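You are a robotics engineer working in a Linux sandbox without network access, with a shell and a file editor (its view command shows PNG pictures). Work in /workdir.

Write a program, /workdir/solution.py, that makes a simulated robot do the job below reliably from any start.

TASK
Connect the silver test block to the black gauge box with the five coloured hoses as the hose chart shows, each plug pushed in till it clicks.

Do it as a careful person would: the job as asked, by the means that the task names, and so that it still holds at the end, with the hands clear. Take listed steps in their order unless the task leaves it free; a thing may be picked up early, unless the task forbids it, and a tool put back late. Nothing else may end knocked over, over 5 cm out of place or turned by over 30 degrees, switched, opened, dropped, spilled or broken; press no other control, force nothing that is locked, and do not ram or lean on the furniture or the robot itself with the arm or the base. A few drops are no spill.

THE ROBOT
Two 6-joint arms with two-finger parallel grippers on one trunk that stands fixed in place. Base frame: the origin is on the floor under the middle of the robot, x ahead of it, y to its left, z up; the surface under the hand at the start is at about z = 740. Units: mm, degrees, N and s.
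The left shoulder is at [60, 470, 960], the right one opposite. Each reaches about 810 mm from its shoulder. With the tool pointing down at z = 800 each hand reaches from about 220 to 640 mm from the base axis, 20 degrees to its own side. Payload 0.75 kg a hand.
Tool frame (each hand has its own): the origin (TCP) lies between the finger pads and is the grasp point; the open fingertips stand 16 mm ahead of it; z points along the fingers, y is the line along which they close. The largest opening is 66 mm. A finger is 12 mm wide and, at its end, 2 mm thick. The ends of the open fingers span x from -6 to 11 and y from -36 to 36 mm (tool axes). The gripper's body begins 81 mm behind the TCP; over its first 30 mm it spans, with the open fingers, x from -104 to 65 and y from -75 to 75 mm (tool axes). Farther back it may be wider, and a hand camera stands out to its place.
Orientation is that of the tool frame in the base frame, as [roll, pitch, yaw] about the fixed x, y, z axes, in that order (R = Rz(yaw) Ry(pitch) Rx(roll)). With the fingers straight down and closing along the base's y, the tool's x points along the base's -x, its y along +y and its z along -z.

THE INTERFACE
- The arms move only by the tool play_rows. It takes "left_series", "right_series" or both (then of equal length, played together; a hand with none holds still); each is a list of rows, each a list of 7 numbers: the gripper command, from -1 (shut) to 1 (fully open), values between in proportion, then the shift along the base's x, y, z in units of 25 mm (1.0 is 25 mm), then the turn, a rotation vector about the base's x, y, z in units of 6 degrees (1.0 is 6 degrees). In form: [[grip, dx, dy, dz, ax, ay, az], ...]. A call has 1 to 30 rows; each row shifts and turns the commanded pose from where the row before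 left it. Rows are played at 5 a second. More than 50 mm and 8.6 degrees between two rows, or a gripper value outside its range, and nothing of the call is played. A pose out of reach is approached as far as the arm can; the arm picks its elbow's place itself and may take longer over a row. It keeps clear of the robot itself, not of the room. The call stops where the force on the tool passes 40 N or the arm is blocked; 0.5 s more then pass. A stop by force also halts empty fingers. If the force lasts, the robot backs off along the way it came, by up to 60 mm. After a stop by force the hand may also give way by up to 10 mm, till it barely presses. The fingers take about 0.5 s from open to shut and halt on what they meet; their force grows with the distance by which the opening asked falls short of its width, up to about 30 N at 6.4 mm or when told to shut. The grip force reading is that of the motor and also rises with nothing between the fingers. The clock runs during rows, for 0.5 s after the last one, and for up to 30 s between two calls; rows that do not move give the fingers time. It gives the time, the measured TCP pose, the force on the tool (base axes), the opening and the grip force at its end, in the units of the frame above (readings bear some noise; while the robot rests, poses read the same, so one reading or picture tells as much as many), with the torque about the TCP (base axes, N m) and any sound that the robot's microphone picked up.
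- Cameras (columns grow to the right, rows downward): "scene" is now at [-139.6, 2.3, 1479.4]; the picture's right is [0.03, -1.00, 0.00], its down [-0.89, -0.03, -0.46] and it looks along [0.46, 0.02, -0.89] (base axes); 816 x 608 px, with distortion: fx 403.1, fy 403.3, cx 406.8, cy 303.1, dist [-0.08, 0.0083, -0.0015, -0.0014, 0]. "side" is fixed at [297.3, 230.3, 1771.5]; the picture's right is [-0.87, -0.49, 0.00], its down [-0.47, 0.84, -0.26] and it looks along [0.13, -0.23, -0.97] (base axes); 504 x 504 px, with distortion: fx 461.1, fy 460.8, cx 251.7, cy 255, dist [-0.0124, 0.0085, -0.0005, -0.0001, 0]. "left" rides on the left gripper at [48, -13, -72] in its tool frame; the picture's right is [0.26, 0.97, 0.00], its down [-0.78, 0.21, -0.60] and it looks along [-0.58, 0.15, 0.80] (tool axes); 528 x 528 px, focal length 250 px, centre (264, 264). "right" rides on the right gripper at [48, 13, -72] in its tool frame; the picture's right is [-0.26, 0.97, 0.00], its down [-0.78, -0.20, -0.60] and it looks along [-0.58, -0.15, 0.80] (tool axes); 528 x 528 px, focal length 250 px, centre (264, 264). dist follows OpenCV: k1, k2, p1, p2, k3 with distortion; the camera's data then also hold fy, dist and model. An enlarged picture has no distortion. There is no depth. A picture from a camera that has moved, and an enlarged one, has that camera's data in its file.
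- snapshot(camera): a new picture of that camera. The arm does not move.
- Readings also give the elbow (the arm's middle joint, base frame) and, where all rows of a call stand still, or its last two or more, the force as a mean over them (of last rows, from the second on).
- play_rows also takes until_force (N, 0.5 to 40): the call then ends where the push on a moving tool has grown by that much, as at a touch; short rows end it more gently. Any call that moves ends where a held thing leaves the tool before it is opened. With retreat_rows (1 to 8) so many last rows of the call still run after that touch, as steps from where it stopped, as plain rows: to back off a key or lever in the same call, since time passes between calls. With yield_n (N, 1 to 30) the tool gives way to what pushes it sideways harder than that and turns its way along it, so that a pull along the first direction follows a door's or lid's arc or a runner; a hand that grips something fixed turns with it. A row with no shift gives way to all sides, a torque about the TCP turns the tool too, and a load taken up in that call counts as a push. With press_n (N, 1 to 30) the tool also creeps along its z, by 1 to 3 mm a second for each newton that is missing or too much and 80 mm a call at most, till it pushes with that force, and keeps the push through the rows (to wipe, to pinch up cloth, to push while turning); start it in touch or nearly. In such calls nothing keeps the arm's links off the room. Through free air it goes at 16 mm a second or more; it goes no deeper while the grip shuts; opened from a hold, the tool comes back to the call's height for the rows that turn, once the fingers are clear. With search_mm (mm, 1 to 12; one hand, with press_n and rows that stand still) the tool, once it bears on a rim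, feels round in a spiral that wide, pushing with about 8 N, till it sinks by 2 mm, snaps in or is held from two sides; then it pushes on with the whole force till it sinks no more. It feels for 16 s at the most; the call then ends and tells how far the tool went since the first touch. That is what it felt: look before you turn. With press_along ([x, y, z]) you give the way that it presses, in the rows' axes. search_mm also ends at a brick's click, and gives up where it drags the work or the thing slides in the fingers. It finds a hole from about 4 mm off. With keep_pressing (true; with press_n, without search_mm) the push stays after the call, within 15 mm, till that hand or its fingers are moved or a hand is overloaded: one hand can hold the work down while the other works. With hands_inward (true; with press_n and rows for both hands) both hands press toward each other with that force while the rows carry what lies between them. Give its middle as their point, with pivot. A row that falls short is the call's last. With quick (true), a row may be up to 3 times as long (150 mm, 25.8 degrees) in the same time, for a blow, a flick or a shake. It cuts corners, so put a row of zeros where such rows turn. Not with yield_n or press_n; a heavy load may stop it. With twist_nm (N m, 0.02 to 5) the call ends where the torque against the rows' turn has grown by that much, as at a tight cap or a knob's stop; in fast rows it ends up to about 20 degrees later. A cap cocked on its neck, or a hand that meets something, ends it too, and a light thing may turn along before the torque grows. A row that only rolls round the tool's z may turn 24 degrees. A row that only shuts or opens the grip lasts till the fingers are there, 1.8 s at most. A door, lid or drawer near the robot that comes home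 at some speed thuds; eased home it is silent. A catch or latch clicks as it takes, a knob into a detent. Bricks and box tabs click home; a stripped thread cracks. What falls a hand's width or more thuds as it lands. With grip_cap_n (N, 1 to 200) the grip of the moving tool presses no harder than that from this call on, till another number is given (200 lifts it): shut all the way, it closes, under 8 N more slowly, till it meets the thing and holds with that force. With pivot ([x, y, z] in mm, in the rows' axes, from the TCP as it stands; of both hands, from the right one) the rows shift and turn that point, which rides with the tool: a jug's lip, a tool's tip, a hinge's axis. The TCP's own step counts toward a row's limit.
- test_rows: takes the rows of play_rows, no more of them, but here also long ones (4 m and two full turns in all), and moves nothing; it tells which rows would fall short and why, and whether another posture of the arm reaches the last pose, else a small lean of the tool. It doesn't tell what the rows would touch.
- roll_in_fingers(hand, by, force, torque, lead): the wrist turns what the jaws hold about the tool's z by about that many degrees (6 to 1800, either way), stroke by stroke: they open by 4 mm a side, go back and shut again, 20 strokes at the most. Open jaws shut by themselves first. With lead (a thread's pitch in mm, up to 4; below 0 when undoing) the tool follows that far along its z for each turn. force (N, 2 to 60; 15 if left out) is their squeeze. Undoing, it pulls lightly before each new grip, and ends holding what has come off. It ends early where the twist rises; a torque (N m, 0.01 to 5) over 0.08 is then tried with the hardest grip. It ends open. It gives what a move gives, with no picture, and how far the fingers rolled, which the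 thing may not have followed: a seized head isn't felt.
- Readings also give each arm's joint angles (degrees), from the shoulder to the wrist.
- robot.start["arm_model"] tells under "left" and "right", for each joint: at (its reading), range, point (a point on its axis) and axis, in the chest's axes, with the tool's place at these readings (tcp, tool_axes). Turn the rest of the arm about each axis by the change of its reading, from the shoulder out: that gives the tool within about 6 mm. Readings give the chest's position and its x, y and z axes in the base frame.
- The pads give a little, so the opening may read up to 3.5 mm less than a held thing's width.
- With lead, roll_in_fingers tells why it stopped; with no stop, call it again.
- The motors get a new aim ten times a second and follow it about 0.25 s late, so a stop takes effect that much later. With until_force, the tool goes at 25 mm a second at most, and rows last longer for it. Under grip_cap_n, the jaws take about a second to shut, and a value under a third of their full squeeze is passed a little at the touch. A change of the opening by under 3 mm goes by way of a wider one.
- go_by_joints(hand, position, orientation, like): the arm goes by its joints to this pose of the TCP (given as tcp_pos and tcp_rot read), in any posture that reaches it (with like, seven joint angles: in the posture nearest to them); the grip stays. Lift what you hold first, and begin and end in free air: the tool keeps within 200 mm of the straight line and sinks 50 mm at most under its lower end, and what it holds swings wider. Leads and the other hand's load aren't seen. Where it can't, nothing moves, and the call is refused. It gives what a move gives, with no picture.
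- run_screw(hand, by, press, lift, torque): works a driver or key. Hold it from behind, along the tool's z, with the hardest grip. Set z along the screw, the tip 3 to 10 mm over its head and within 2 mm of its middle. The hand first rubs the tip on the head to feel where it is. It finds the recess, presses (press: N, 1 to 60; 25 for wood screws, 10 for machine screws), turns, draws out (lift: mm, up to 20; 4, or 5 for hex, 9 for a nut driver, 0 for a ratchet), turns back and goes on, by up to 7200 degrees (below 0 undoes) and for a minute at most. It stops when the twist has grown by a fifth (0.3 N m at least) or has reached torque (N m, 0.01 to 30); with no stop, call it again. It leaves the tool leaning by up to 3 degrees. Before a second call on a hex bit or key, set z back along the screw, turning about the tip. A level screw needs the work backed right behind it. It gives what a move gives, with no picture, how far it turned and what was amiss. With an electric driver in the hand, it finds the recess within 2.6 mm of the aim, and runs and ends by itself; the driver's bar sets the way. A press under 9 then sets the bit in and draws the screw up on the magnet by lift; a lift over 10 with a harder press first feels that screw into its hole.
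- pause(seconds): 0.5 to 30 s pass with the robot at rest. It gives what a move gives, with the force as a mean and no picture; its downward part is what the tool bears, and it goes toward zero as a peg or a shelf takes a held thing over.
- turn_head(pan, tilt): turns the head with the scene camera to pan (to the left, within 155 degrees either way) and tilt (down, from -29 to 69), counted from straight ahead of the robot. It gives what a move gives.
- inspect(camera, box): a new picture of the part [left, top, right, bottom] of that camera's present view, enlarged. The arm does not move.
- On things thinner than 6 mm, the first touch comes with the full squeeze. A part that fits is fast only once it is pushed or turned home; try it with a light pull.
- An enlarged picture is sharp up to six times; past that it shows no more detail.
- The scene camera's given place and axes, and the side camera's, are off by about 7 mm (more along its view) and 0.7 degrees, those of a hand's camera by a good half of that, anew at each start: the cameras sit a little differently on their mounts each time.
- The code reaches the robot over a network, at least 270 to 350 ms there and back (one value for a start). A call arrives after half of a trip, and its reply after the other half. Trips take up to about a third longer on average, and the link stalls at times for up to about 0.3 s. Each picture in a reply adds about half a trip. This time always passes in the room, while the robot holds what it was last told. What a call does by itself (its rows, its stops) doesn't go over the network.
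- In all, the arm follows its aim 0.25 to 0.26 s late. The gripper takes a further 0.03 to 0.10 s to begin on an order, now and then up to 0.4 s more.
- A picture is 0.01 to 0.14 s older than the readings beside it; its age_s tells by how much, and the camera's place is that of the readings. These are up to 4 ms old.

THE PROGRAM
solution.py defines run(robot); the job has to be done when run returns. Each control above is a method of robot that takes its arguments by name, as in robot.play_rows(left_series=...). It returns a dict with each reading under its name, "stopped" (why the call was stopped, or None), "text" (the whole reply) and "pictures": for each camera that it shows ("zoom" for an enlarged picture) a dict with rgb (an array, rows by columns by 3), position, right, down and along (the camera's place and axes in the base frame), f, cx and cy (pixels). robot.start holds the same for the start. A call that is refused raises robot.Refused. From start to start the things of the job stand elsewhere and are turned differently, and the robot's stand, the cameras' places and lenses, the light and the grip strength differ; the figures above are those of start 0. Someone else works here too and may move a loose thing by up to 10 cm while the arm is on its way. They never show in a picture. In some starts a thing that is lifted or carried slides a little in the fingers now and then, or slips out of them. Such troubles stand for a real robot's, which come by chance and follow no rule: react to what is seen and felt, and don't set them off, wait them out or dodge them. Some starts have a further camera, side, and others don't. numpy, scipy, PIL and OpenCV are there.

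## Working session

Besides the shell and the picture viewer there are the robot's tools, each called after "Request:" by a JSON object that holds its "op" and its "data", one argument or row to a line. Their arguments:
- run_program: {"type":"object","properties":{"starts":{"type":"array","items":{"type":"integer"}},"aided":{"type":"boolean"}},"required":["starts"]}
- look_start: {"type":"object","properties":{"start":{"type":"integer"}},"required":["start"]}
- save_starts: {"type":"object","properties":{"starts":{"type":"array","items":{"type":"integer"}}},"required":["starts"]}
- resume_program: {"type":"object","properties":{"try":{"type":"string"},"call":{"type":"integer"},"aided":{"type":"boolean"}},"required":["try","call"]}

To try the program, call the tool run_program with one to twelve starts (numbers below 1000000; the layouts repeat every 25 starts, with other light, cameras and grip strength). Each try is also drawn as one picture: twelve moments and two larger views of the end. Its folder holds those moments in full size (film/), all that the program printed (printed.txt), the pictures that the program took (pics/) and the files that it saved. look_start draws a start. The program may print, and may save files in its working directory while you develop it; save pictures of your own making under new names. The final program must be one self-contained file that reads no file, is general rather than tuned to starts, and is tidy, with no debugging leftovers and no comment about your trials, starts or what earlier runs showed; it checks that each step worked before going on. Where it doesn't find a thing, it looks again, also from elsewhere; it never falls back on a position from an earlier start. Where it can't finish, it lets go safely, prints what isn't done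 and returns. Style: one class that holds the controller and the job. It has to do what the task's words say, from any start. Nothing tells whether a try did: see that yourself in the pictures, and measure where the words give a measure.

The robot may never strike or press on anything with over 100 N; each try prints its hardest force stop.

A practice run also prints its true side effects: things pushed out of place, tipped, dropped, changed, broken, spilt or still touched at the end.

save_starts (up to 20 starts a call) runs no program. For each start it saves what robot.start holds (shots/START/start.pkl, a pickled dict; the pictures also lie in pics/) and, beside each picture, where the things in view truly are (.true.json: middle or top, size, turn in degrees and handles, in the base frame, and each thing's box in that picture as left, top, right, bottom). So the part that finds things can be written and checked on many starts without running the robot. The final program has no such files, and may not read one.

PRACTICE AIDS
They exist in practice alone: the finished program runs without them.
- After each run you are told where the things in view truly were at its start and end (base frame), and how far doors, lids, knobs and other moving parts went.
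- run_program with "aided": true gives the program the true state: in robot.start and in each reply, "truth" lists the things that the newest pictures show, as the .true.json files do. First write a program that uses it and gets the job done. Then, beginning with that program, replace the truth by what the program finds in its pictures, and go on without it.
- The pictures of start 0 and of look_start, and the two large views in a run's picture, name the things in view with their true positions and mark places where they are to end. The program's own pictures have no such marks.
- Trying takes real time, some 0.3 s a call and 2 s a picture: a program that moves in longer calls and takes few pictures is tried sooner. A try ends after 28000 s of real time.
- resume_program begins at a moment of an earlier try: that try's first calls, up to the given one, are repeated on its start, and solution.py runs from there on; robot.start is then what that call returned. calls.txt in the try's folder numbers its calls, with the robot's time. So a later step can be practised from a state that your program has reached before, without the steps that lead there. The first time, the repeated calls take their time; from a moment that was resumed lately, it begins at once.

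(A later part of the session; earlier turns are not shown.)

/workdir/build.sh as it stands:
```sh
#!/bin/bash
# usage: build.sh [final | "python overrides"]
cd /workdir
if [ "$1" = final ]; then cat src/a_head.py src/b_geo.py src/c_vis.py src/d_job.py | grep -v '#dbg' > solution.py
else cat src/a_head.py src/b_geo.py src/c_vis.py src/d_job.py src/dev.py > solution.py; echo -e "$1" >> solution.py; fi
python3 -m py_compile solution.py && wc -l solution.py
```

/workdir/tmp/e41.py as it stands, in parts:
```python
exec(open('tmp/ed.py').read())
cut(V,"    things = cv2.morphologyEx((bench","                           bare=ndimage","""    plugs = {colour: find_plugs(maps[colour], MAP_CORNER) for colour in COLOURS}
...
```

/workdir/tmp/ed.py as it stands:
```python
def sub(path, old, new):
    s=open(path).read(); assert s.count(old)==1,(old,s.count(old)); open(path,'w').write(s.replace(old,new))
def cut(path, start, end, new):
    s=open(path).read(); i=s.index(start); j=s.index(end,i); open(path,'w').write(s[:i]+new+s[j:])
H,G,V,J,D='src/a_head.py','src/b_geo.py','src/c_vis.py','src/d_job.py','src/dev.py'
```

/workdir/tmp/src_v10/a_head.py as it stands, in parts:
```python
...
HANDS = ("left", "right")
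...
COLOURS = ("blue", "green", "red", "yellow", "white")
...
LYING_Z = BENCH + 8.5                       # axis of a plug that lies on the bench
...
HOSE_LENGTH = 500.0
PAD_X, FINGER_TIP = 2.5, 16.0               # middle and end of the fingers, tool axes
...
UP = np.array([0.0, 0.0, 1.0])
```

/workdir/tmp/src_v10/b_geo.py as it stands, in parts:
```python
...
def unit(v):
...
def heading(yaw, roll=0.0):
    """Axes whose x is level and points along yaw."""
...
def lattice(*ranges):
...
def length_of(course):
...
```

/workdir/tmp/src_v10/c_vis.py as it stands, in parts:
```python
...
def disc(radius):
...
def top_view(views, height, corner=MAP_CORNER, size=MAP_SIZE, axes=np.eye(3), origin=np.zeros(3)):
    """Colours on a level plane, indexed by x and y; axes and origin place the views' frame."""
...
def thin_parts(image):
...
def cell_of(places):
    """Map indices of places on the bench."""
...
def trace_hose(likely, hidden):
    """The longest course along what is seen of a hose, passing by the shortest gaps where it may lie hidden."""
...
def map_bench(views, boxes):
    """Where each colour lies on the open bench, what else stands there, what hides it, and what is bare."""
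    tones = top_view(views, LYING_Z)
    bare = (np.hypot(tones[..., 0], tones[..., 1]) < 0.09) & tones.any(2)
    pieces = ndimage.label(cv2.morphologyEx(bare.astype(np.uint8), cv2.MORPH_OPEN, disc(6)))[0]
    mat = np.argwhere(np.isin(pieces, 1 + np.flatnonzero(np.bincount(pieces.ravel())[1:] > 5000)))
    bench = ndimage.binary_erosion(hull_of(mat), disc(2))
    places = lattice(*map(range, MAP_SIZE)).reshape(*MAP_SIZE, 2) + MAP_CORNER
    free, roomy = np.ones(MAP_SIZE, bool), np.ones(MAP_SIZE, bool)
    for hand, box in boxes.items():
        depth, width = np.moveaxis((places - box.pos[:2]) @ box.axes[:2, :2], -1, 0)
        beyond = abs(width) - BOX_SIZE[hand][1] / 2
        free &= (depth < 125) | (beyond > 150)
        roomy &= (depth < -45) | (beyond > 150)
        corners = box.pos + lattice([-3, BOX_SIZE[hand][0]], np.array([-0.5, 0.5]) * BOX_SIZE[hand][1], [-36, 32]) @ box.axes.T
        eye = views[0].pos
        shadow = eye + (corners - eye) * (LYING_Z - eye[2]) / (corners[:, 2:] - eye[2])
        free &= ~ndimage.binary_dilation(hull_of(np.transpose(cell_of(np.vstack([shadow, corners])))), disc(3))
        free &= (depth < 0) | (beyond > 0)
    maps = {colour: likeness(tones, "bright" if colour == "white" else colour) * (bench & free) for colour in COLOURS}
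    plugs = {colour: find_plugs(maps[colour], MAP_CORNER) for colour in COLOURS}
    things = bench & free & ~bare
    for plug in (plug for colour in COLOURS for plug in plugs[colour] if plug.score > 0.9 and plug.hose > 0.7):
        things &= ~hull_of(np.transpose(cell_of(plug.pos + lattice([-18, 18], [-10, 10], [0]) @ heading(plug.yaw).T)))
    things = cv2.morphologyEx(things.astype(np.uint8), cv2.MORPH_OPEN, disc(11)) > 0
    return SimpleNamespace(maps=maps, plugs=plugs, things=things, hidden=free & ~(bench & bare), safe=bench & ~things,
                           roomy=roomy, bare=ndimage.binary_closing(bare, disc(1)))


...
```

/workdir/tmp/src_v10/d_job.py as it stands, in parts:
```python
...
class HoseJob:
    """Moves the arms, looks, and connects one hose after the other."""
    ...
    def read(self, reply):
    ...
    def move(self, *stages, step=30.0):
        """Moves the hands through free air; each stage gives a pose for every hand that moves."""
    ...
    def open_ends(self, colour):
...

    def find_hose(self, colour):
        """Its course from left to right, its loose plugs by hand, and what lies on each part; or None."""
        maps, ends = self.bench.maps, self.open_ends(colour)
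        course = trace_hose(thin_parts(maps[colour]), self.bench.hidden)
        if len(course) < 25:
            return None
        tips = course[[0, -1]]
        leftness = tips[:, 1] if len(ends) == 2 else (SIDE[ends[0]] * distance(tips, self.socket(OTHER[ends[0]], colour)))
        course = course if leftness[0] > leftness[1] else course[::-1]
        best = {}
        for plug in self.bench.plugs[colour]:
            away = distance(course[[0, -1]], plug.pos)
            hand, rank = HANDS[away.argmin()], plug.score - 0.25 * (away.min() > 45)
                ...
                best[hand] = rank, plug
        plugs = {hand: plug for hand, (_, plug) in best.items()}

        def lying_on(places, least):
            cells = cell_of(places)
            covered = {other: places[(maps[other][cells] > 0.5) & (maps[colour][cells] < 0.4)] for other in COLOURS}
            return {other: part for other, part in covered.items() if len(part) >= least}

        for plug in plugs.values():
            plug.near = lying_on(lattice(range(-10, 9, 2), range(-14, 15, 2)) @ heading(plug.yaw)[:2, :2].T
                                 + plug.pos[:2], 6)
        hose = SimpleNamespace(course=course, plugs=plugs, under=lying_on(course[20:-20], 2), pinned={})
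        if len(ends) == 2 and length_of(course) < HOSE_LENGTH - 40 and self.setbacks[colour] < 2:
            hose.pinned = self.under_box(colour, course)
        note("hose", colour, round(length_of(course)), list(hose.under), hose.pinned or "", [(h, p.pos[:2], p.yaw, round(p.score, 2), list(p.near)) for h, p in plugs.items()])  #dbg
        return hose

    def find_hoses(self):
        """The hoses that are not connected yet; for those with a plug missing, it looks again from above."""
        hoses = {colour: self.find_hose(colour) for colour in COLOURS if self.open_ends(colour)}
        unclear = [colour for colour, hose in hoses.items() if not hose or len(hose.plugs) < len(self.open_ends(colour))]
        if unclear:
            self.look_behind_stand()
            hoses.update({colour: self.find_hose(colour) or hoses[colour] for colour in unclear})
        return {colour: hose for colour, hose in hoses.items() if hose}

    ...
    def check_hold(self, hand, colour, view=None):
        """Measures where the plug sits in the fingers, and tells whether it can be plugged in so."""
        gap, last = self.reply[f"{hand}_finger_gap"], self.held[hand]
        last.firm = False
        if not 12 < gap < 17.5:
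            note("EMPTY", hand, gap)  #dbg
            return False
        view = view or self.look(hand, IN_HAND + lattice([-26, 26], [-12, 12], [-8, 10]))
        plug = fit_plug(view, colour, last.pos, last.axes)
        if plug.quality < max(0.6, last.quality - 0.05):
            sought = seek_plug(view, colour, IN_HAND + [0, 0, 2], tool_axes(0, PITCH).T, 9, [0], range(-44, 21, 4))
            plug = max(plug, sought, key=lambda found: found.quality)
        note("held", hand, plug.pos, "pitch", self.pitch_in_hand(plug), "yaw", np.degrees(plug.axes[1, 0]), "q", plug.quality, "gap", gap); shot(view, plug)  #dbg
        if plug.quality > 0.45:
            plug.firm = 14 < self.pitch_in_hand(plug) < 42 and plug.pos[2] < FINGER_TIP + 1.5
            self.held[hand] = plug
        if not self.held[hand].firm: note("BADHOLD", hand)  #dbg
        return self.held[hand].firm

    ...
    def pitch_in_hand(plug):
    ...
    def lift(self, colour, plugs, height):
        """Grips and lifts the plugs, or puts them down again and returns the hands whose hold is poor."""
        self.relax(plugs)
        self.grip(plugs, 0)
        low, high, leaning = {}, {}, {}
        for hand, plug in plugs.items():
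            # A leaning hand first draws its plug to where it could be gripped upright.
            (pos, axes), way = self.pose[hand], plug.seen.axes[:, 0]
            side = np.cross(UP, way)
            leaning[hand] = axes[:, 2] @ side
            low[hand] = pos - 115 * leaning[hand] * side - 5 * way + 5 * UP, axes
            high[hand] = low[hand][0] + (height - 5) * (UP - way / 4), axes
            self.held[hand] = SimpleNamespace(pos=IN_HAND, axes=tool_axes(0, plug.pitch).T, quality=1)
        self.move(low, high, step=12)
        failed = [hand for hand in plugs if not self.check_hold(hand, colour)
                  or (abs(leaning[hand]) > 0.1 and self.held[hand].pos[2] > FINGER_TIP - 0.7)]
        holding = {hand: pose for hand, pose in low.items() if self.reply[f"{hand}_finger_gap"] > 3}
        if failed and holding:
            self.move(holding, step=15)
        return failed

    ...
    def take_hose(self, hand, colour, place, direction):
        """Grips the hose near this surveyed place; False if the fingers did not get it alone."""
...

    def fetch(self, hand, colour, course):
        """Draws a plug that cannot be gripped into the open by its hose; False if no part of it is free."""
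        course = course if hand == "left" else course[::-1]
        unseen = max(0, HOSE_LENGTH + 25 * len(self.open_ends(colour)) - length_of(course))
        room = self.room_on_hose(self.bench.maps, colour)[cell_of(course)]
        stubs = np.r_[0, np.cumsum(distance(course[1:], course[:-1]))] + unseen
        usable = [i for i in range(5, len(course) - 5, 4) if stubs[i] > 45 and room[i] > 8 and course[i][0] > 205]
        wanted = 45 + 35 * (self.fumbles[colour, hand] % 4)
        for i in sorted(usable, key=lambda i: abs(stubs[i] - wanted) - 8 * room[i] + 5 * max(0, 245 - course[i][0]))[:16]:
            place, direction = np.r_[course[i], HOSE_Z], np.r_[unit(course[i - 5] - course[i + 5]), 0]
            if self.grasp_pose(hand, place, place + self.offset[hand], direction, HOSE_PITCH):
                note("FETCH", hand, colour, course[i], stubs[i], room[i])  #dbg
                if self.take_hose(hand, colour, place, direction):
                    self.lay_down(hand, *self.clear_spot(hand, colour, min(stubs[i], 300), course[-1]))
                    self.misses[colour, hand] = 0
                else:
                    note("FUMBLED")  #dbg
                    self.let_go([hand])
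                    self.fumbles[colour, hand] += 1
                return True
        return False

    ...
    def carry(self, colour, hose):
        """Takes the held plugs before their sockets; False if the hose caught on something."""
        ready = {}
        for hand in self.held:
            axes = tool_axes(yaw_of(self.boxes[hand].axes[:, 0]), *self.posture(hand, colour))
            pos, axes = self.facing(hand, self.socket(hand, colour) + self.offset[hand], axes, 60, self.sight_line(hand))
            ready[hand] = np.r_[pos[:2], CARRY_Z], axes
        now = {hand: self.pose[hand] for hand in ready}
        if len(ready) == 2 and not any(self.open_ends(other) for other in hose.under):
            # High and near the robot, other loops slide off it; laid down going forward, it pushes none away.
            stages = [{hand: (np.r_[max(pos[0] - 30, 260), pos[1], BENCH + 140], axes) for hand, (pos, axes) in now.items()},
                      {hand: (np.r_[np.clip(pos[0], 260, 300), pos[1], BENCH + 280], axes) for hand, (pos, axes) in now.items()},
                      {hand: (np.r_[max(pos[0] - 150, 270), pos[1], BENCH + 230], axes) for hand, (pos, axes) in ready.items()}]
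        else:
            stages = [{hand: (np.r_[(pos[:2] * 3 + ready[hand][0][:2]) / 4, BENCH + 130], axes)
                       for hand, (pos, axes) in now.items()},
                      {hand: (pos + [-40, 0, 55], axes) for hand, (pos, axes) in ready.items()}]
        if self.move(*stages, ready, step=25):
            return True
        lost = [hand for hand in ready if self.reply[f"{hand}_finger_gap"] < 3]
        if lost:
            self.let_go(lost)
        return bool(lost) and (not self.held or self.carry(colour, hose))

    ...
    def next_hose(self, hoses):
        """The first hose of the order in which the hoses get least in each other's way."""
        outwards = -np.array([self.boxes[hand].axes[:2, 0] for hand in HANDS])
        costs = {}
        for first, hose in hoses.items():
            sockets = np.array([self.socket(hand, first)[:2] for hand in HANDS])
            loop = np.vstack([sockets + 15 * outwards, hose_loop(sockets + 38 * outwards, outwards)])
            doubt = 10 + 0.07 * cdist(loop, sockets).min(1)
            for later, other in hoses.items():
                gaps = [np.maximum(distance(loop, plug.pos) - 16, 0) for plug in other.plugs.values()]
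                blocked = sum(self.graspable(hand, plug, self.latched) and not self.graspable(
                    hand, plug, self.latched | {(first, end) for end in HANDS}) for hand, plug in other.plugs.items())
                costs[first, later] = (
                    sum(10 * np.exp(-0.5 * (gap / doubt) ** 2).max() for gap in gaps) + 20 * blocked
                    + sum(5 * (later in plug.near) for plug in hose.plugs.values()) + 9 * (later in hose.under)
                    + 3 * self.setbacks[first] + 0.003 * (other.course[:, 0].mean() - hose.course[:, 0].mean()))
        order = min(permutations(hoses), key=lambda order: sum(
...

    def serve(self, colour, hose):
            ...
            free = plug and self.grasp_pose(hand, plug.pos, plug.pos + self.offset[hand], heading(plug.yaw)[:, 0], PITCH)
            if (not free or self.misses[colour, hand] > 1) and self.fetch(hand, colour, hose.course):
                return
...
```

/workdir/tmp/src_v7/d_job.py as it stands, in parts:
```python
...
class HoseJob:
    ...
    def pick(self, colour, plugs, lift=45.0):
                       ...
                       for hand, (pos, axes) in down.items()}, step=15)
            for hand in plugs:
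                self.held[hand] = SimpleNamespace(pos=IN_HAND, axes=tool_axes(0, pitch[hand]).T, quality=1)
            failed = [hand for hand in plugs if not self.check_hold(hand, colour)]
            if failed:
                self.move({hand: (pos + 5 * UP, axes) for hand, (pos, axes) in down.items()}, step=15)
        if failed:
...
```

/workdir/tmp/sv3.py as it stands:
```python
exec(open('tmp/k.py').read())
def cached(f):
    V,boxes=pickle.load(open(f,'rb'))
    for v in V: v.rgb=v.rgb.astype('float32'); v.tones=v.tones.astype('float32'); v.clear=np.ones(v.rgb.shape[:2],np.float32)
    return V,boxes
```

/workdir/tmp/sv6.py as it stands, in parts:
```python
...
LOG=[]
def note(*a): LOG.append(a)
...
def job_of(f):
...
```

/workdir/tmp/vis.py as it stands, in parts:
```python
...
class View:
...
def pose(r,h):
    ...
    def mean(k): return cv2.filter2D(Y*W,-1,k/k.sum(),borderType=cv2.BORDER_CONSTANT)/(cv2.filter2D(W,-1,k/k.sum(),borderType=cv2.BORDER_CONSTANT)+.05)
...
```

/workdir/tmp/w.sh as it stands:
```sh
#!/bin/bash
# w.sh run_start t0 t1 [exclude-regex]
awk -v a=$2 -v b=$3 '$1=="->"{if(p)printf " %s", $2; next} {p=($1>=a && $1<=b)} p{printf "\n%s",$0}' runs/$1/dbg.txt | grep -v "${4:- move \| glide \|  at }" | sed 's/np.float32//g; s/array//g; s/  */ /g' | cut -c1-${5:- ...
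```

```bash
cd /workdir
cat > tmp/e1.py <<'E'
exec(open('tmp/ed.py').read())
sub(V,'''hidden=free & ~(bench & bare), safe=bench & ~things,
                           roomy=roomy, bare=ndimage.binary_closing(bare, disc(1)))''','''hidden=free & ~(bench & bare), safe=bench & ~things,
                           roomy=roomy, bare=ndimage.binary_closing(bare, disc(1)),
                           brink=~ndimage.binary_erosion(bench, disc(6)))''')
sub(J,'''    def find_hose(self, colour):
        """Its course from left to right, its loose plugs by hand, and what lies on each part; or None."""
        maps, ends = self.bench.maps, self.open_ends(colour)
        course = trace_hose(thin_parts(maps[colour]), self.bench.hidden)
''','''    def course_of(self, colour):
        return trace_hose(thin_parts(self.bench.maps[colour]), self.bench.hidden)

    def lying_on(self, colour, places, least=2):
        """The other colours that cover this hose at some of these places, each with those places."""
        maps, cells = self.bench.maps, cell_of(places)
        covered = {other: places[(maps[other][cells] > 0.5) & (maps[colour][cells] < 0.4)] for other in COLOURS}
        return {other: part for other, part in covered.items() if len(part) >= least}

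    def find_hose(self, colour):
        """Its course from left to right, its loose plugs by hand, and what lies on each part; or None."""
        ends, course = self.open_ends(colour), self.course_of(colour)
''')
cut(J,'''
        def lying_on(places, least):''','''        if len(ends) == 2 and length_of(course) < HOSE_LENGTH - 40''','''        for plug in plugs.values():
            around = lattice(range(-10, 9, 2), range(-14, 15, 2)) @ heading(plug.yaw)[:2, :2].T + plug.pos[:2]
            plug.near = self.lying_on(colour, around, 6)
        hose = SimpleNamespace(course=course, plugs=plugs, under=self.lying_on(colour, course[20:-20]), pinned={})
        # Lifting this hose also lifts the loose ones that lie on a connected one that lies on it.
        lifted = set(hose.under).union(*(self.lying_on(loop, self.course_of(loop)[20:-20])
                                         for loop in hose.under if not self.open_ends(loop)))
        hose.load = {other for other in lifted if other != colour and self.open_ends(other)}
        brink = self.bench.brink[cell_of(course)]
        hose.hanging = [hand for hand, tip in zip(HANDS, (brink[:5], brink[-5:]))
                        if hand in ends and hand not in plugs and tip.any()]
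        hose.slipping = bool(hose.hanging) or brink[20:-20].sum() > 10
''')
sub(J,'list(hose.under), hose.pinned or "",','list(hose.under), hose.pinned or "", "LOAD%s" % hose.load if hose.load - set(hose.under) else "", "BRINK%s" % hose.hanging if hose.slipping else "",')
sub(J,'if len(ready) == 2 and not any(self.open_ends(other) for other in hose.under):','if len(ready) == 2 and not hose.load:')
sub(J,'''+ 9 * (later in hose.under)
                    + 3 * self.setbacks[first] + 0.003''','''+ 9 * (later in hose.load)
                    + 12 * other.slipping + 3 * self.setbacks[first]
                    + 0.003''')
sub(J,'''        last.firm = False
''','''        last.deep = last.firm = False
''')
sub(J,'''            plug.firm = 14 < self.pitch_in_hand(plug) < 42 and plug.pos[2] < FINGER_TIP + 1.5
''','''            plug.deep = plug.pos[2] < FINGER_TIP + 1.5
            plug.firm = plug.deep and 14 < self.pitch_in_hand(plug) < 42
''')
sub(J,'''        failed = [hand for hand in plugs if not self.check_hold(hand, colour)
                  or (abs''','''        for hand in plugs:
            self.check_hold(hand, colour)
        # A plug that is only tilted is taken along all the same, to be gripped anew in the open.
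        failed = [hand for hand in plugs if not self.held[hand].deep
                  or (abs''')
sub(J,'''    def fetch(self, hand, colour, course):''','''    def haul_in(self, hand, stub):
        """Draws the held hose up and inward, till the end that hangs over the bench's edge is clear of it."""
        pos, axes = self.pose[hand]
        middle = np.mean([box.pos - 100 * box.axes[:, 0] for box in self.boxes.values()], 0)
        note("HAUL", hand, stub)  #dbg
        self.move({hand: (pos + 0.75 * min(stub + 60, 300) * (unit((middle - pos) * [1, 1, 0]) + UP), axes)}, step=15)

    def fetch(self, hand, colour, hose):''')
sub(J,'''        course = course if hand == "left" else course[::-1]
''','''        course = hose.course if hand == "left" else hose.course[::-1]
''')
sub(J,'''                if self.take_hose(hand, colour, place, direction):
''','''                if self.take_hose(hand, colour, place, direction):
                    if hand in hose.hanging:
                        self.haul_in(hand, stubs[i])
''')
sub(J,'self.fetch(hand, colour, hose.course)','self.fetch(hand, colour, hose)')
E
python3 tmp/e1.py && ./build.sh "ROUNDS=16" && cat tmp/sv10.py tmp/sv6.py && ls tmp/sc | wc -l && grep -n "" runs/042_start86/calls.txt | sed -n '146,152p;196,202p;296,303p' | cut -c1-120
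```

```text
1734 solution.py
# cache chosen runs: sv10.py run_start ...
exec(open('tmp/sv.py').read().split("if __name__")[0])
for run in sys.argv[1:]:
    mat=None
    for t,P in surveys(run):
        P=[load(p) for p in P]
        if len(P)<2: continue
        if mat is None: mat=mat_colour(P[1])
        V=[make_view(p,mat) for p in P]
        boxes={h:find_box(V,h) for h in HANDS}
        for v in V: v.rgb=v.rgb.astype('uint8'); v.tones=v.tones.astype('float16'); v.clear=None
        pickle.dump((V,boxes),open(f'tmp/sc/{run}_{t:04.0f}.pkl','wb'))
exec(open('tmp/sv3.py').read())
exec(open('src/d_job.py').read())
LOG=[]
def note(*a): LOG.append(a)
st=pickle.load(open('shots/0/start.pkl','rb'))
def job_of(f):
    V,b=cached(f); j=HoseJob.__new__(HoseJob); j.boxes=b; j.bench=map_bench(V,b); T=top_view(V,SOCKET_Z)
    j.arms={h:make_arm(st['arm_model'][h],np.array(st['chest position'])) for h in HANDS}
    j.offset={h:np.zeros(3) for h in HANDS}; j.setbacks=dict.fromkeys(COLOURS,0); j.held={}
    j.latched={(c,h) for c in COLOURS for h in HANDS if j.in_socket(T,c,h)}
    return j,V
if __name__=='__main__':
  for f in sorted(glob.glob('tmp/sc/'+sys.argv[1]))[int(sys.argv[2])::int(sys.argv[3])]:
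    j,V=job_of(f); H={c:j.find_hose(c) for c in COLOURS if j.open_ends(c)}; H={c:h for c,h in H.items() if h}
    if not H: continue
    j.next_hose(H); line=f[11:-4]
    for c,h in H.items():
        line+=f' | {c[0]}{length_of(h.course):.0f}'+''.join('<'+u[0] for u in h.under if u in H)+''.join(f' {e[0].upper()}'+('?' if e not in h.plugs else ''.join('<'+u[0] for u in h.plugs[e].near)+("" if j.graspable(e,h.plugs[e],j.latched) else "#")) for e in j.open_ends(c) if e not in h.plugs or h.plugs[e].near or not j.graspable(e,h.plugs[e],j.latched))
    print(line,' => ',''.join(c[0] for c in LOG[-1][1]),'%.1f'%sum(LOG[-1][2]),flush=True)
303
146:146 237.3 s play_rows
147:147 237.6 s inspect
148:148 238.5 s inspect
149:149 239.5 s test_rows
150:150 239.9 s test_rows
151:151 241.9 s play_rows
152:152 242.3 s inspect
196:196 308.9 s play_rows
197:197 310.1 s play_rows
198:198 311.4 s play_rows
199:199 312.6 s play_rows
200:200 313.9 s play_rows
201:201 315.1 s play_rows
202:202 316.4 s play_rows
296:296 465.4 s play_rows
297:297 465.7 s snapshot
298:298 466.2 s snapshot
299:299 467.9 s test_rows
300:300 468.3 s test_rows
301:301 468.6 s test_rows
302:302 475.5 s play_rows
303:303 482.3 s play_rows
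```

```bash
cd /workdir && grep -c "haul_in" src/d_job.py && python3 tmp/sv10.py 042_start86 042_start72 042_start82 042_start68 && cat > tmp/sv11.py <<'E'
exec(open('tmp/sv6.py').read().split("if __name__")[0])
for f in sorted(glob.glob('tmp/sc/'+sys.argv[1]))[int(sys.argv[2])::int(sys.argv[3])]:
    j,V=job_of(f); H={c:j.find_hose(c) for c in COLOURS if j.open_ends(c)}; H={c:h for c,h in H.items() if h}
    if not H: continue
    x=[f'{c}:'+('LOAD'+','.join(h.load-set(h.under)) if h.load-set(h.under) else '')+(f'BRINK{h.hanging}' if h.slipping else '') for c,h in H.items() if h.load-set(h.under) or h.slipping]
    if x:
        j.next_hose(H); print(f[7:-4],x,' => ',''.join(c[0] for c in LOG[-1][1]),flush=True)
E
(timeout 500 python3 tmp/sv11.py '04*' 0 2 > tmp/r0.txt 2>&1 & timeout 500 python3 tmp/sv11.py '04*' 1 2 > tmp/r1.txt 2>&1; wait); ls tmp/sc/04* | wc -l; sort tmp/r0.txt tmp/r1.txt | cut -c1-160
```

```text
2
77
040_start46_0303 ['yellow:BRINK[]']  =>  yw
040_start59_0334 ['yellow:BRINK[]', 'white:BRINK[]']  =>  wyrbg
040_start59_0398 ['green:BRINK[]', 'yellow:BRINK[]', 'white:BRINK[]']  =>  wygrb
040_start59_0448 ['green:BRINK[]', 'yellow:BRINK[]', 'white:BRINK[]']  =>  wygrb
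040_start59_0538 ['green:BRINK[]', 'yellow:BRINK[]', 'white:BRINK[]']  =>  wygrb
040_start59_0594 ['green:BRINK[]', 'yellow:BRINK[]', 'white:BRINK[]']  =>  wygrb
040_start59_0635 ['green:BRINK[]', 'yellow:BRINK[]', 'white:BRINK[]']  =>  wygrb
040_start59_0686 ['green:BRINK[]', 'yellow:BRINK[]', 'white:BRINK[]']  =>  wygrb
040_start59_0736 ['green:BRINK[]', 'yellow:BRINK[]', 'white:BRINK[]']  =>  wygrb
040_start59_0781 ['green:BRINK[]', 'yellow:BRINK[]', 'white:BRINK[]']  =>  wygrb
040_start59_0859 ['blue:LOADyellow', 'green:BRINK[]']  =>  gbyr
040_start59_0984 ['green:BRINK[]']  =>  gyr
042_start72_0315 ['yellow:LOADblue']  =>  ybwg
042_start86_0457 ['green:BRINK[]', "white:BRINK['left']"]  =>  wg
042_start86_0522 ["white:BRINK['left']"]  =>  w
042_start86_0586 ["white:BRINK['left']"]  =>  w
042_start86_0720 ["white:BRINK['left']"]  =>  w
```

```bash
cd /workdir && cat > tmp/x.py <<'E'
exec(open('tmp/sv6.py').read().split("if __name__")[0])
f=glob.glob('tmp/sc/042_start86_032*')[0]
j,V=job_of(f); print(j.latched)
for c in COLOURS:
    co=j.course_of(c); print(c,round(length_of(co)),{k:(len(v),v.mean(0).round()) for k,v in j.lying_on(c,co[20:-20],1).items()})
for v in V: v.tones=v.rgb.astype('float32')
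im=top_view(V,LYING_Z,np.array([240.,-180]),(200,640))[::-1,::-1,::-1]
cv2.imwrite('tmp/a.png',cv2.resize(np.clip(255*(im/255)**0.8,0,255).astype('uint8'),None,fx=2.4,fy=2.4,interpolation=cv2.INTER_CUBIC))
E
python3 tmp/x.py
```

```text
{('yellow', 'left'), ('blue', 'left'), ('yellow', 'right'), ('blue', 'right')}
blue 539 {'white': (1, array([344., 290.]))}
green 587 {'white': (1, array([ 275., -116.]))}
red 555 {'blue': (5, array([370., 213.])), 'yellow': (8, array([380.,  31.]))}
yellow 533 {'blue': (2, array([374., 161.]))}
white 590 {'blue': (5, array([358., 192.])), 'red': (5, array([330., 356.]))}
```

View /workdir/tmp/a.png

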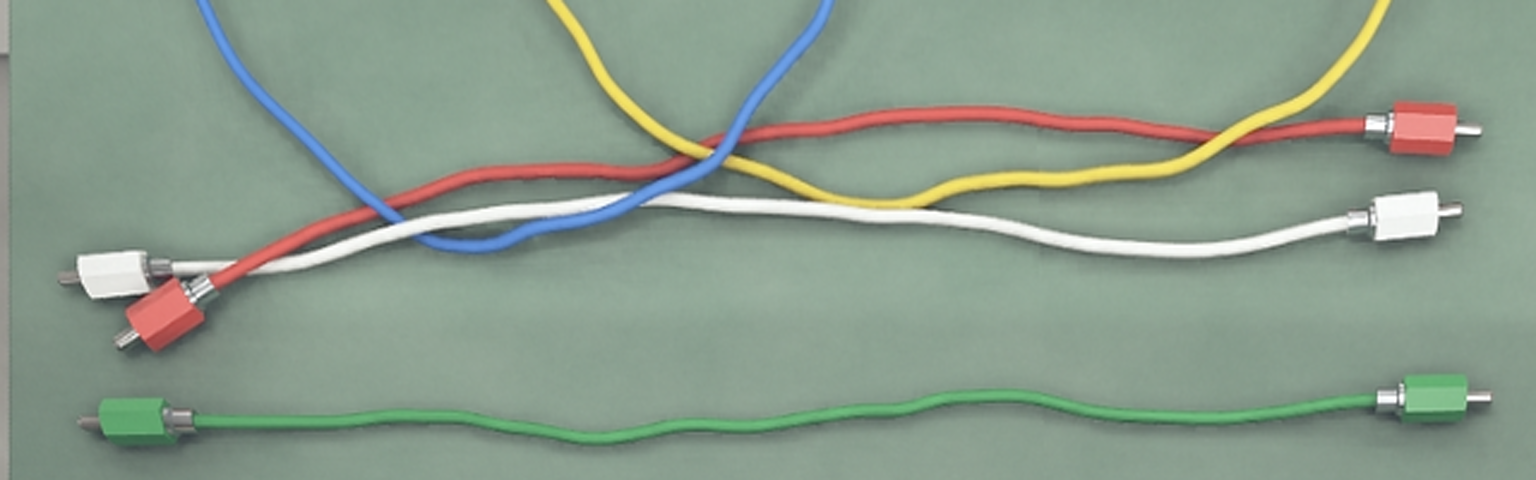

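```bash
cd /workdir && cat > tmp/e1.py <<'E'
exec(open('tmp/ed.py').read())
sub(J,'def lying_on(self, colour, places, least=2):','def lying_on(self, colour, places, least):')
sub(J,'under=self.lying_on(colour, course[20:-20]), pinned','under=self.lying_on(colour, course[20:-20], 2), pinned')
sub(J,'self.lying_on(loop, self.course_of(loop)[20:-20])','self.lying_on(loop, self.course_of(loop)[40:-40], 1)')
E
python3 tmp/e1.py; (timeout 560 python3 tmp/sv11.py '0[34]*' 0 2 > tmp/r0.txt 2>&1 & timeout 560 python3 tmp/sv11.py '0[34]*' 1 2 > tmp/r1.txt 2>&1; wait); ls tmp/sc/0[34]* | wc -l; sort tmp/r0.txt tmp/r1.txt | grep -v 040_start59 | cut -c1-160
```

```text
179
033_start19_0011 ["green:BRINK['left', 'right']"]  =>  gwbyr
033_start19_0063 ["green:BRINK['left', 'right']"]  =>  gyrbw
033_start8_0010 ['green:BRINK[]']  =>  gbyrw
033_start8_0115 ['green:BRINK[]']  =>  gbyrw
039_start10_0010 ['white:BRINK[]']  =>  wygrb
039_start10_0122 ['white:BRINK[]']  =>  wgrb
039_start10_0229 ["white:BRINK['left']"]  =>  wrb
039_start10_0378 ['red:BRINK[]', 'white:BRINK[]']  =>  rwb
039_start10_0464 ['white:BRINK[]']  =>  wb
039_start10_0576 ['white:BRINK[]']  =>  w
039_start14_0011 ['green:BRINK[]', "red:BRINK['left']"]  =>  rgwby
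039_start14_0126 ['green:BRINK[]', "red:BRINK['left']"]  =>  rgby
039_start14_0235 ['green:BRINK[]', "red:BRINK['left']"]  =>  rgy
039_start14_0319 ['green:BRINK[]', "red:BRINK['left']"]  =>  rgy
039_start14_0400 ['green:BRINK[]', "red:BRINK['left']"]  =>  rg
039_start14_0467 ['green:BRINK[]']  =>  gr
039_start18_0272 ["white:BRINK['left']"]  =>  wrb
039_start18_0376 ["white:BRINK['left']"]  =>  wrb
039_start19_0011 ["green:BRINK['left', 'right']"]  =>  gwbyr
039_start19_0110 ["green:BRINK['left', 'right']"]  =>  gyrwb
039_start19_0231 ["green:BRINK['left', 'right']"]  =>  grwb
039_start19_0344 ["green:BRINK['left', 'right']"]  =>  gwb
039_start19_0458 ["green:BRINK['left', 'right']"]  =>  gb
039_start19_0584 ["green:BRINK['left', 'right']"]  =>  g
039_start19_0640 ['green:BRINK[]']  =>  g
039_start2_0011 ['green:BRINK[]']  =>  gyrwb
039_start2_0124 ['green:BRINK[]']  =>  grwb
039_start2_0236 ['green:BRINK[]']  =>  gwb
039_start2_0341 ['green:BRINK[]']  =>  gb
039_start2_0449 ['green:BRINK[]']  =>  g
040_start46_0303 ['yellow:BRINK[]']  =>  yw
042_start72_0315 ['yellow:LOADblue']  =>  ybwg
042_start86_0329 ['red:LOADwhite']  =>  rwg
042_start86_0457 ['green:BRINK[]', "white:BRINK['left']"]  =>  wg
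042_start86_0522 ["white:BRINK['left']"]  =>  w
042_start86_0586 ["white:BRINK['left']"]  =>  w
042_start86_0720 ["white:BRINK['left']"]  =>  w
```

```bash
cd /workdir && cat > tmp/e1.py <<'E'
exec(open('tmp/ed.py').read())
sub(V,'brink=~ndimage.binary_erosion(bench, disc(6)))','inland=ndimage.distance_transform_edt(bench))')
cut(J,'        brink = self.bench.brink','        if len(ends) == 2 and length_of(course) < HOSE_LENGTH - 40','''        inland = self.bench.inland[cell_of(course)]
        hose.hanging = [hand for hand, tip in zip(HANDS, (inland[:5], inland[-5:]))
                        if hand in ends and hand not in plugs and tip.min() < 6]
        hose.slipping = bool(hose.hanging) or np.sum(inland[20:-20] < 2) > 10
''')
sub(J,'''for those with a plug missing, it looks again from above."""''','''for those that are not all in view, it looks again from above."""''')
sub(J,'''        unclear = [colour for colour, hose in hoses.items() if not hose or len(hose.plugs) < len(self.open_ends(colour))]
''','''        unclear = [colour for colour, hose in hoses.items()
                   if not hose or hose.slipping or len(hose.plugs) < len(self.open_ends(colour))]
''')
E
python3 tmp/e1.py; (timeout 560 python3 tmp/sv11.py '0[34]*_00[01]*' 0 1 > tmp/r0.txt 2>&1 & timeout 560 python3 tmp/sv11.py '042_start86*' 0 1 > tmp/r1.txt 2>&1; wait); sort tmp/r0.txt tmp/r1.txt | cut -c1-160; grep -n "" runs/042_start86/calls.txt | awk '$2>=165 && $2<=174 || $2>=450 && $2<=460' | cut -c1-120; ls tmp/exp*; cat tmp/exp$(ls tmp/exp* | sed 's/[^0-9]//g' | sort -n | tail -1).py | head -30
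```

```text
033_start19_0011 ["green:BRINK['left', 'right']"]  =>  gwbyr
039_start10_0010 ['white:BRINK[]']  =>  wygrb
039_start14_0011 ['green:BRINK[]', "red:BRINK['left']"]  =>  rgwby
039_start19_0011 ["green:BRINK['left', 'right']"]  =>  gwbyr
039_start2_0011 ['green:BRINK[]']  =>  gyrwb
042_start86_0329 ['red:LOADwhite']  =>  rwg
042_start86_0457 ['green:BRINK[]', "white:BRINK['left']"]  =>  wg
042_start86_0522 ["white:BRINK['left']"]  =>  w
042_start86_0586 ["white:BRINK['left']"]  =>  w
042_start86_0720 ["white:BRINK['left']"]  =>  w
102:102 165.6 s play_rows
103:103 167.7 s play_rows
104:104 171.8 s play_rows
105:105 172.1 s inspect
106:106 172.5 s inspect
291:291 450.9 s play_rows
292:292 453.0 s play_rows
293:293 457.4 s play_rows
294:294 457.7 s inspect
295:295 458.2 s inspect
tmp/exp1.py
tmp/exp2.py
tmp/exp3.py
tmp/exp4.py
tmp/exp5.py
tmp/exp6.py
def tell(self):
    r = self.robot.snapshot(camera='scene')
    for th in r.get('truth') or []:
        if 'gauge' in th['name'] or 'yellow test plug' in th['name']: note('   TRUE', th['name'], th['centre'], th['yaw'], th['tilt'], th['foot_top_z'])
def spot_dial(self, hand, guess):
    view, corner, tones = self.look_down(hand, guess, 45)
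    circle = np.array([heading(a)[:2, 0] for a in range(0, 360, 10)])
    mids = guess[:2] - corner + lattice(*[range(-22, 23)] * 2)
    face = cv2.GaussianBlur(tones[..., 2], (0, 0), 1.5)
    score = (read_map(face, mids[:, None] + 20 * circle) - read_map(face, mids[:, None] + 26 * circle)).mean(1)
    note('dial', mids[score.argmax()] + corner - guess[:2], score.max())
    return np.r_[mids[score.argmax()] + corner, guess[2]]
def take_dial(self, hand):
    box, arm = self.boxes['right'], self.arms[hand]
    top = box.pos + box.axes @ [57, 0, 38] + self.offset[hand]
    def cost(c):
        axes = tool_axes(yaw_of(box.axes[:, 0]) - SIDE[hand] * (90 - c[0]), c[1])
        over = wrist_span(arm, top + 5 * UP, axes) - (LONGEST_SPAN - 10)
        return 1000 * max(over, 0) + c[0] ** 2 + 0.4 * c[1] ** 2
    c = min(lattice(range(0, 61, 5), range(0, 46, 5)), key=cost)
    axes = tool_axes(yaw_of(box.axes[:, 0]) - SIDE[hand] * (90 - c[0]), c[1])
    note('axes', c, cost(c), axes[:, 2])
    self.opening[hand] = 66
    tip = axes @ [np.interp(c[1], [0, 25], [PAD_X, 7.5]), 0, FINGER_TIP]
    self.move({hand: (top - tip - 80 * axes[:, 2] + 40 * UP, axes)}, {hand: (top - tip - 35 * axes[:, 2] + 15 * UP, axes)})
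    top = spot_dial(self, hand, top)
    self.opening[hand] = 60
    self.move({hand: (top - tip - 8 * axes[:, 2] + 10 * UP, axes)}, step=12)
    top = spot_dial(self, hand, top)
    self.move({hand: (top - tip + 5 * UP, axes)}, {hand: (top - tip - 15 * UP, axes)}, step=6)
```

```bash
cd /workdir && cat > tmp/resume.py <<'E'
ROUNDS=6
_init = HoseJob.__init__
def _resumed(self, robot):
    st = dict(robot.start); pics = dict(st.get('pictures') or {})
    for h in HANDS:
        if h not in pics: pics[h] = robot.snapshot(camera=h)['pictures'][h]
    st['pictures'] = pics; robot.start = st
    _init(self, robot)
    self.latched = {(c, h) for c in COLOURS for h in HANDS}
HoseJob.__init__ = _resumed
E
./build.sh "$(cat tmp/resume.py)"
```

```text
1744 solution.py
```

Request:
{"op": "resume_program", "data": {
  "try": "runs/042_start86",
  "call": 293,
  "aided": true
}}

```text
start 86: the program ran to its end; ended at 774 s after 183 calls; force stops 2, the hardest at 49 N; side effects: none; picture: runs/043_start86/film.png
truly, at the start (base frame, mm): blue test hose middle [351.0, 34.0, 745.0]; blue test plug middle [401.0, 302.0, 747.0], turned -2.0 degrees; blue test plug middle [283.0, -232.0, 748.0], turned 167.0 degrees; green test hose middle [268.0, 135.0, 743.0]; green test plug middle [263.0, 409.0, 749.0], turned 155.0 degrees; green test plug middle [273.0, -139.0, 749.0], turned 2.0 degrees; red test hose middle [399.0, 142.0, 745.0]; red test plug middle [416.0, 415.0, 747.0], turned -3.0 degrees; red test plug middle [382.0, -131.0, 748.0], turned -180.0 degrees; yellow test hose middle [449.0, 49.0, 743.0]; yellow test plug middle [485.0, 321.0, 749.0], turned -7.0 degrees; yellow test plug middle [413.0, -223.0, 749.0], turned -2.0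 degrees; white test hose middle [329.0, 116.0, 744.0]; white test plug middle [346.0, 390.0, 749.0], turned -1.0 degrees; white test plug middle [311.0, -157.0, 749.0], turned -74.0 degrees; black gauge box middle [564.0, -31.0, 776.0], turned -100.0 degrees
truly, at the end (base frame, mm): blue test hose middle [407.0, 245.0, 760.0]; blue test plug middle [541.0, 390.0, 776.0], turned -97.0 degrees; blue test plug middle [526.0, 87.0, 776.0], turned -100.0 degrees; green test hose middle [296.0, -69.0, 28.0]; green test plug middle [205.0, 34.0, 57.0], turned 96.0 degrees; green test plug middle [155.0, -69.0, 53.0], turned 36.0 degrees; red test hose middle [392.0, 182.0, 755.0]; red test plug middle [526.0, 291.0, 776.0], turned 91.0 degrees; red test plug middle [517.0, 33.0, 776.0], turned -100.0 degrees; yellow test hose middle [398.0, 70.0, 754.0]; yellow test plug middle [518.0, 242.0, 776.0], turned 41.0 degrees; yellow test plug middle [490.0, -130.0, 776.0], turned 109.0 degrees; white test hose middle [324.0, 222.0, 750.0]; white test plug middle [276.0, 176.0, 747.0], turned 10.0 degrees; white test plug middle [354.0, 10.0, 748.0], turned -16.0 degrees; blue check valve middle [360.0, -391.0, 755.0], turned 130.0 degrees
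Not connected: green hose at the test block, green hose at the gauge box, white hose at the test block, white hose at the gauge box
```

```bash
cd /workdir; python3 tmp/s.py 043 | sed 's/([^)]*)//g' | cut -c1-700; tmp/w.sh 043_start86 457 640 ' glide \|  at \|slide\|press\|socket\|lined\|lying\|box\|row\|grasp' 170 | head -90; python3 tmp/sv.py 2 760 043_start86:470,540,600,660,720,774
```

```text
86 GONE@478.7 GONE@478.7 GONE@478.7 GONE@478.7 PEEK@493.7 [493.7 white] FETCH@493.7 HAUL@526.0 LAY@529.3 PEEK@558.0 [558.0 green] CROWDED@566.8 STOPPED@583.1 SHORT@588.5 MISSED@588.5 PEEK@605.4 [605.4 green] CROWDED@613.6 SHORT@630.5 STOPPED@640.6 MISSED@640.6 PEEK@657.5 [657.5 green] FETCH@657.5 LAY@679.9 thud,@686.3 PEEK@700.1 [700.1 white] CROWDED@713.2 MISSED@713.2 PEEK@740.0 [740.0 white] CROWDED@753.6 MISSED@753.6

463.1 move left [350 250 900] err [-4.9 3.7 -6.4] [ 0.27 1.56 -0.11]
463.1 move right [ 350 -250 900] err [-1.1 -2.4 2. ] [1.15 1.29 0.5 ]
463.1 mount left [ -3.87 -3.01 -15.71] 0.41 [-0.12 -0.23 4.86] o001
463.1 mount right [ -1.96 -1.34 -10.72] 0.56 [-0.17 -0.2 4.85] o002
468.4 move left [300 400 900] err [ 1.5 -0.6 8.2] [ 1.22 -1.03 0.06]
468.4 move right [ 300 -400 900] err [1. 0.6 9.3] [-1.48 -0.77 0.07]
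468.4 mount left [ -2.38 -3.84 -15.36] 0.60 [-0.12 -0.23 4.86] o003
468.4 mount right [ -1.95 -1.32 -10.77] 0.58 [-0.17 -0.2 4.85] o004
472.4 move left [280 160 900] err [ -1. 3.4 -10.4] [1.46 0.79 0.27]
472.4 move right [ 280 -160 900] err [ 0.2 -1.3 -10.3] [-1.09 0.7 -0.1 ]
472.4 mount left [ -2.38 -3.84 -15.34] 0.60 [-0.12 -0.23 4.86] o005
472.4 mount right [ -1.95 -1.3 -10.8 ] 0.58 [-0.17 -0.2 4.85] o006
477.3 move left [300 470 980] err [ 2.2 -5.3 5.5] [-0.64 -0.36 0.4 ]
477.3 move right [ 300 -470 980] err [0.7 2.4 3. ] [ 0.42 -0.28 -0.5 ]
478.7 GONE green left 0.00
478.7 GONE white left 0.17
478.7 GONE green right 0.00
478.7 GONE white right 0.00
488.1 move left [495.29 291.57 871. ] err [-4.49 2.53 -7.1 ] [-0.07 0.72 -0.52]
488.1 move right [477.81 -18.08 871. ] err [ -0.41 -2.02 -13.2 ] [ 1.01 -1.28 1.1 ]
488.1 offset left [ 7.87 0.59 -9.91]
488.1 offset right [ 2.47 1.59 -10.45]
488.1 hose green 550 [] BRINK[] [('right', ([ 269., -134.]), -90.0, (1.39), []), ('left', ([241., 397.]), 80.0, (1.37), [])]
488.1 hose white 493 ['blue'] BRINK['left'] [('right', ([316., -78.]), -110.0, (1.4), [])]
493.7 move left [295. 200. 930.] err [2.9 1.6 8.8] [ 0.4 -1. 0.47]
493.7 move right [ 295. -200. 930.] err [ 0. 1.9 12.6] [ 0.1 -0. -0.61]
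493.7 PEEK o007
493.7 hose green 280 [] BRINK['left'] [('right', ([ 263., -135.]), -85.0, (1.4), [])]
493.7 hose white 495 ['blue'] BRINK['left'] [('right', ([313., -77.]), -115.0, (1.3), [])]
493.7 order ('white', 'green') [np.float64(11.8)]
493.7 ==== connect white
493.7 FETCH left white [250. 283.6] 71.66 22.00
512.0 move left [272.52 280.97 823.5 ] err [-2.62 -0.47 -1.9 ] [1.77 1.66 0.04]
512.0 take left [ 6.15 -4.41] -25.02 22.00
514.9 move left [264.86 279.39 777.32] err [ 1.24 -1.49 0.18] [-0.05 0.13 -0.46]
514.9 take left [ 2.31 -1.56] -22.05 22.00
517.4 move left [267.2 277.87 754.32] err [-0.5 0.53 1.88] [ 0.11 -0.26 0.21]
526.0 took 2.40 [3.6, 2.1, 15.7] [1.5 3.93 8.98]
526.0 HAUL left 71.66
529.3 move left [343.88 217.78 855.04] err [ -3.58 1.42 -10.34] [ 0.44 0.58 -0.53]
529.3 LAY left [277.56 209.43 748.5 ] 80.00
540.2 move left [285.43 210.02 793.5 ] err [0.27 0.78 0.9 ] [-0.02 1.6 0.07]
542.0 move left [285.43 210.02 762.5 ] err [-0.53 -0.92 1.4 ] [-0.1 0.02 -0.4 ]
546.8 move left [283.09 199.98 817.3 ] err [ 0.41 -0.88 1.6 ] [-0.54 -0.2 0.35]
550.3 move left [300 470 980] err [ 2.3 -1.4 6.3] [-0.99 0.42 0.4 ]
550.3 move right [ 300 -470 980] err [ 0.4 -1.2 4.9] [ 0. -0.85 0.2 ]
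550.3 hose green 582 [] BRINK[] [('right', ([ 271., -139.]), -80.0, (1.38), []), ('left', ([241., 398.]), 95.0, (1.33), [])]
550.3 hose white 585 ['blue'] [('right', ([354., 8.]), -110.0, (1.39), ['yellow']), ('left', ([276., 173.]), -80.0, (1.29), [])]
558.0 move left [295. 200. 930.] err [ -0.4 -0.1 -10.2] [0.99 0.8 0.01]
558.0 move right [ 295. -200. 930.] err [ 1.2 -1.9 -5.2] [-0.69 0.8 -0.43]
558.0 PEEK o008
558.0 hose green 584 [] BRINK[] [('right', ([ 265., -140.]), -80.0, (1.4), []), ('left', ([238., 399.]), 85.0, (1.25), [])]
558.0 order ('green', 'white') [np.float64(3.0)]
558.0 ==== connect green
566.8 move right [ 264.86 -123.64 823.5 ] err [-1.26 -1.16 -3.7 ] [-2.36 -0.43 0.6 ]
566.8 move left [260. 384.65 823.5 ] err [-3. 0.35 3.1 ] [ 1.87 -0.45 -0.42]
566.8 spot right [(([ 0.53, -3.59]), -80.0, (1.31), (0.98))]
566.8 spot left [(([-1.87, 2.41]), 90.0, (1.32), (1.0))]
566.8 CROWDED left 0 {0: np.float64(585.0), 12: np.float64(700.0), 24: np.float64(870.0)}
576.4 move right [ 267.93 -130.35 765.26] err [-1.73 -1.95 0.44] [-0.07 0.09 0.31]
576.4 move left [248.81 390.25 766.51] err [-1.21 0.25 3.39] [ 0.12 0.25 -0.1 ]
588.5 move right [ 268.87 -138.65 744.5 ] err [ 0.43 3.95 12. ] [ 0.59 -0.21 0.51]
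588.5 move left [240.79 400.29 748.89] err [ 0.11 -4.49 11.01] [ 0.1 -0.08 -0.37]
588.5 MISSED ['right']
593.2 move right [ 266.5 -115.01 807.78] err [ 0.3 -1.29 -2.18] [-0.12 0.17 -0.27]
593.2 move left [251.53 373.95 809.16] err [-2.03 1.65 -2.76] [0.08 0.46 0.18]
597.1 move left [300 470 980] err [-0.1 -0.3 -5.1] [-0.5 1.06 0.3 ]
597.1 move right [ 300 -470 980] err [1.3 5.7 3. ] [ 1.7 1.55 -0.5 ]
597.1 hose green 581 [] BRINK[] [('right', ([ 271., -139.]), -80.0, (1.38), []), ('left', ([241., 398.]), 90.0, (1.33), [])]
597.1 hose white 585 ['blue'] [('right', ([354., 8.]), -110.0, (1.39), ['yellow']), ('left', ([276., 173.]), -80.0, (1.29), [])]
605.4 move left [295. 200. 930.] err [ 2.5 0.8 -1.9] [0.5 0.3 0.06]
605.4 move right [ 295. -200. 930.] err [ 0.1 -1. -3.3] [-0.2 0.2 -0.18]
605.4 PEEK o016
605.4 hose green 586 [] BRINK[] [('right', ([ 266., -142.]), -80.0, (1.4), []), ('left', ([238., 398.]), 90.0, (1.2), [])]
605.4 order ('green', 'white') [np.float64(4.5)]
605.4 ==== connect green
613.6 move right [ 265.86 -125.64 823.5 ] err [ 1.84 -1.46 -3.2 ] [-2.28 -0.32 0.76]
613.6 move left [260. 383.59 823.5 ] err [-2.9 1.71 3.9 ] [ 1.9 -0.47 -0.59]
613.6 spot right [(([ 1.53, -1.59]), -75.0, (1.24), (0.83))]
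613.6 spot left [(([-1.87, 1.41]), 85.0, (1.32), (1.0))]
613.6 CROWDED left 0 {0: np.float64(595.0), 12: np.float64(664.0), 24: np.float64(824.0)}
623.8 move right [ 268.27 -130.14 765.44] err [-3.47 -2.96 1.56] [-0.37 -0.04 0.05]
623.8 move left [248. 389.64 766.88] err [-2.2 -0.34 -0.78] [-0.17 0.23 0.2 ]
```

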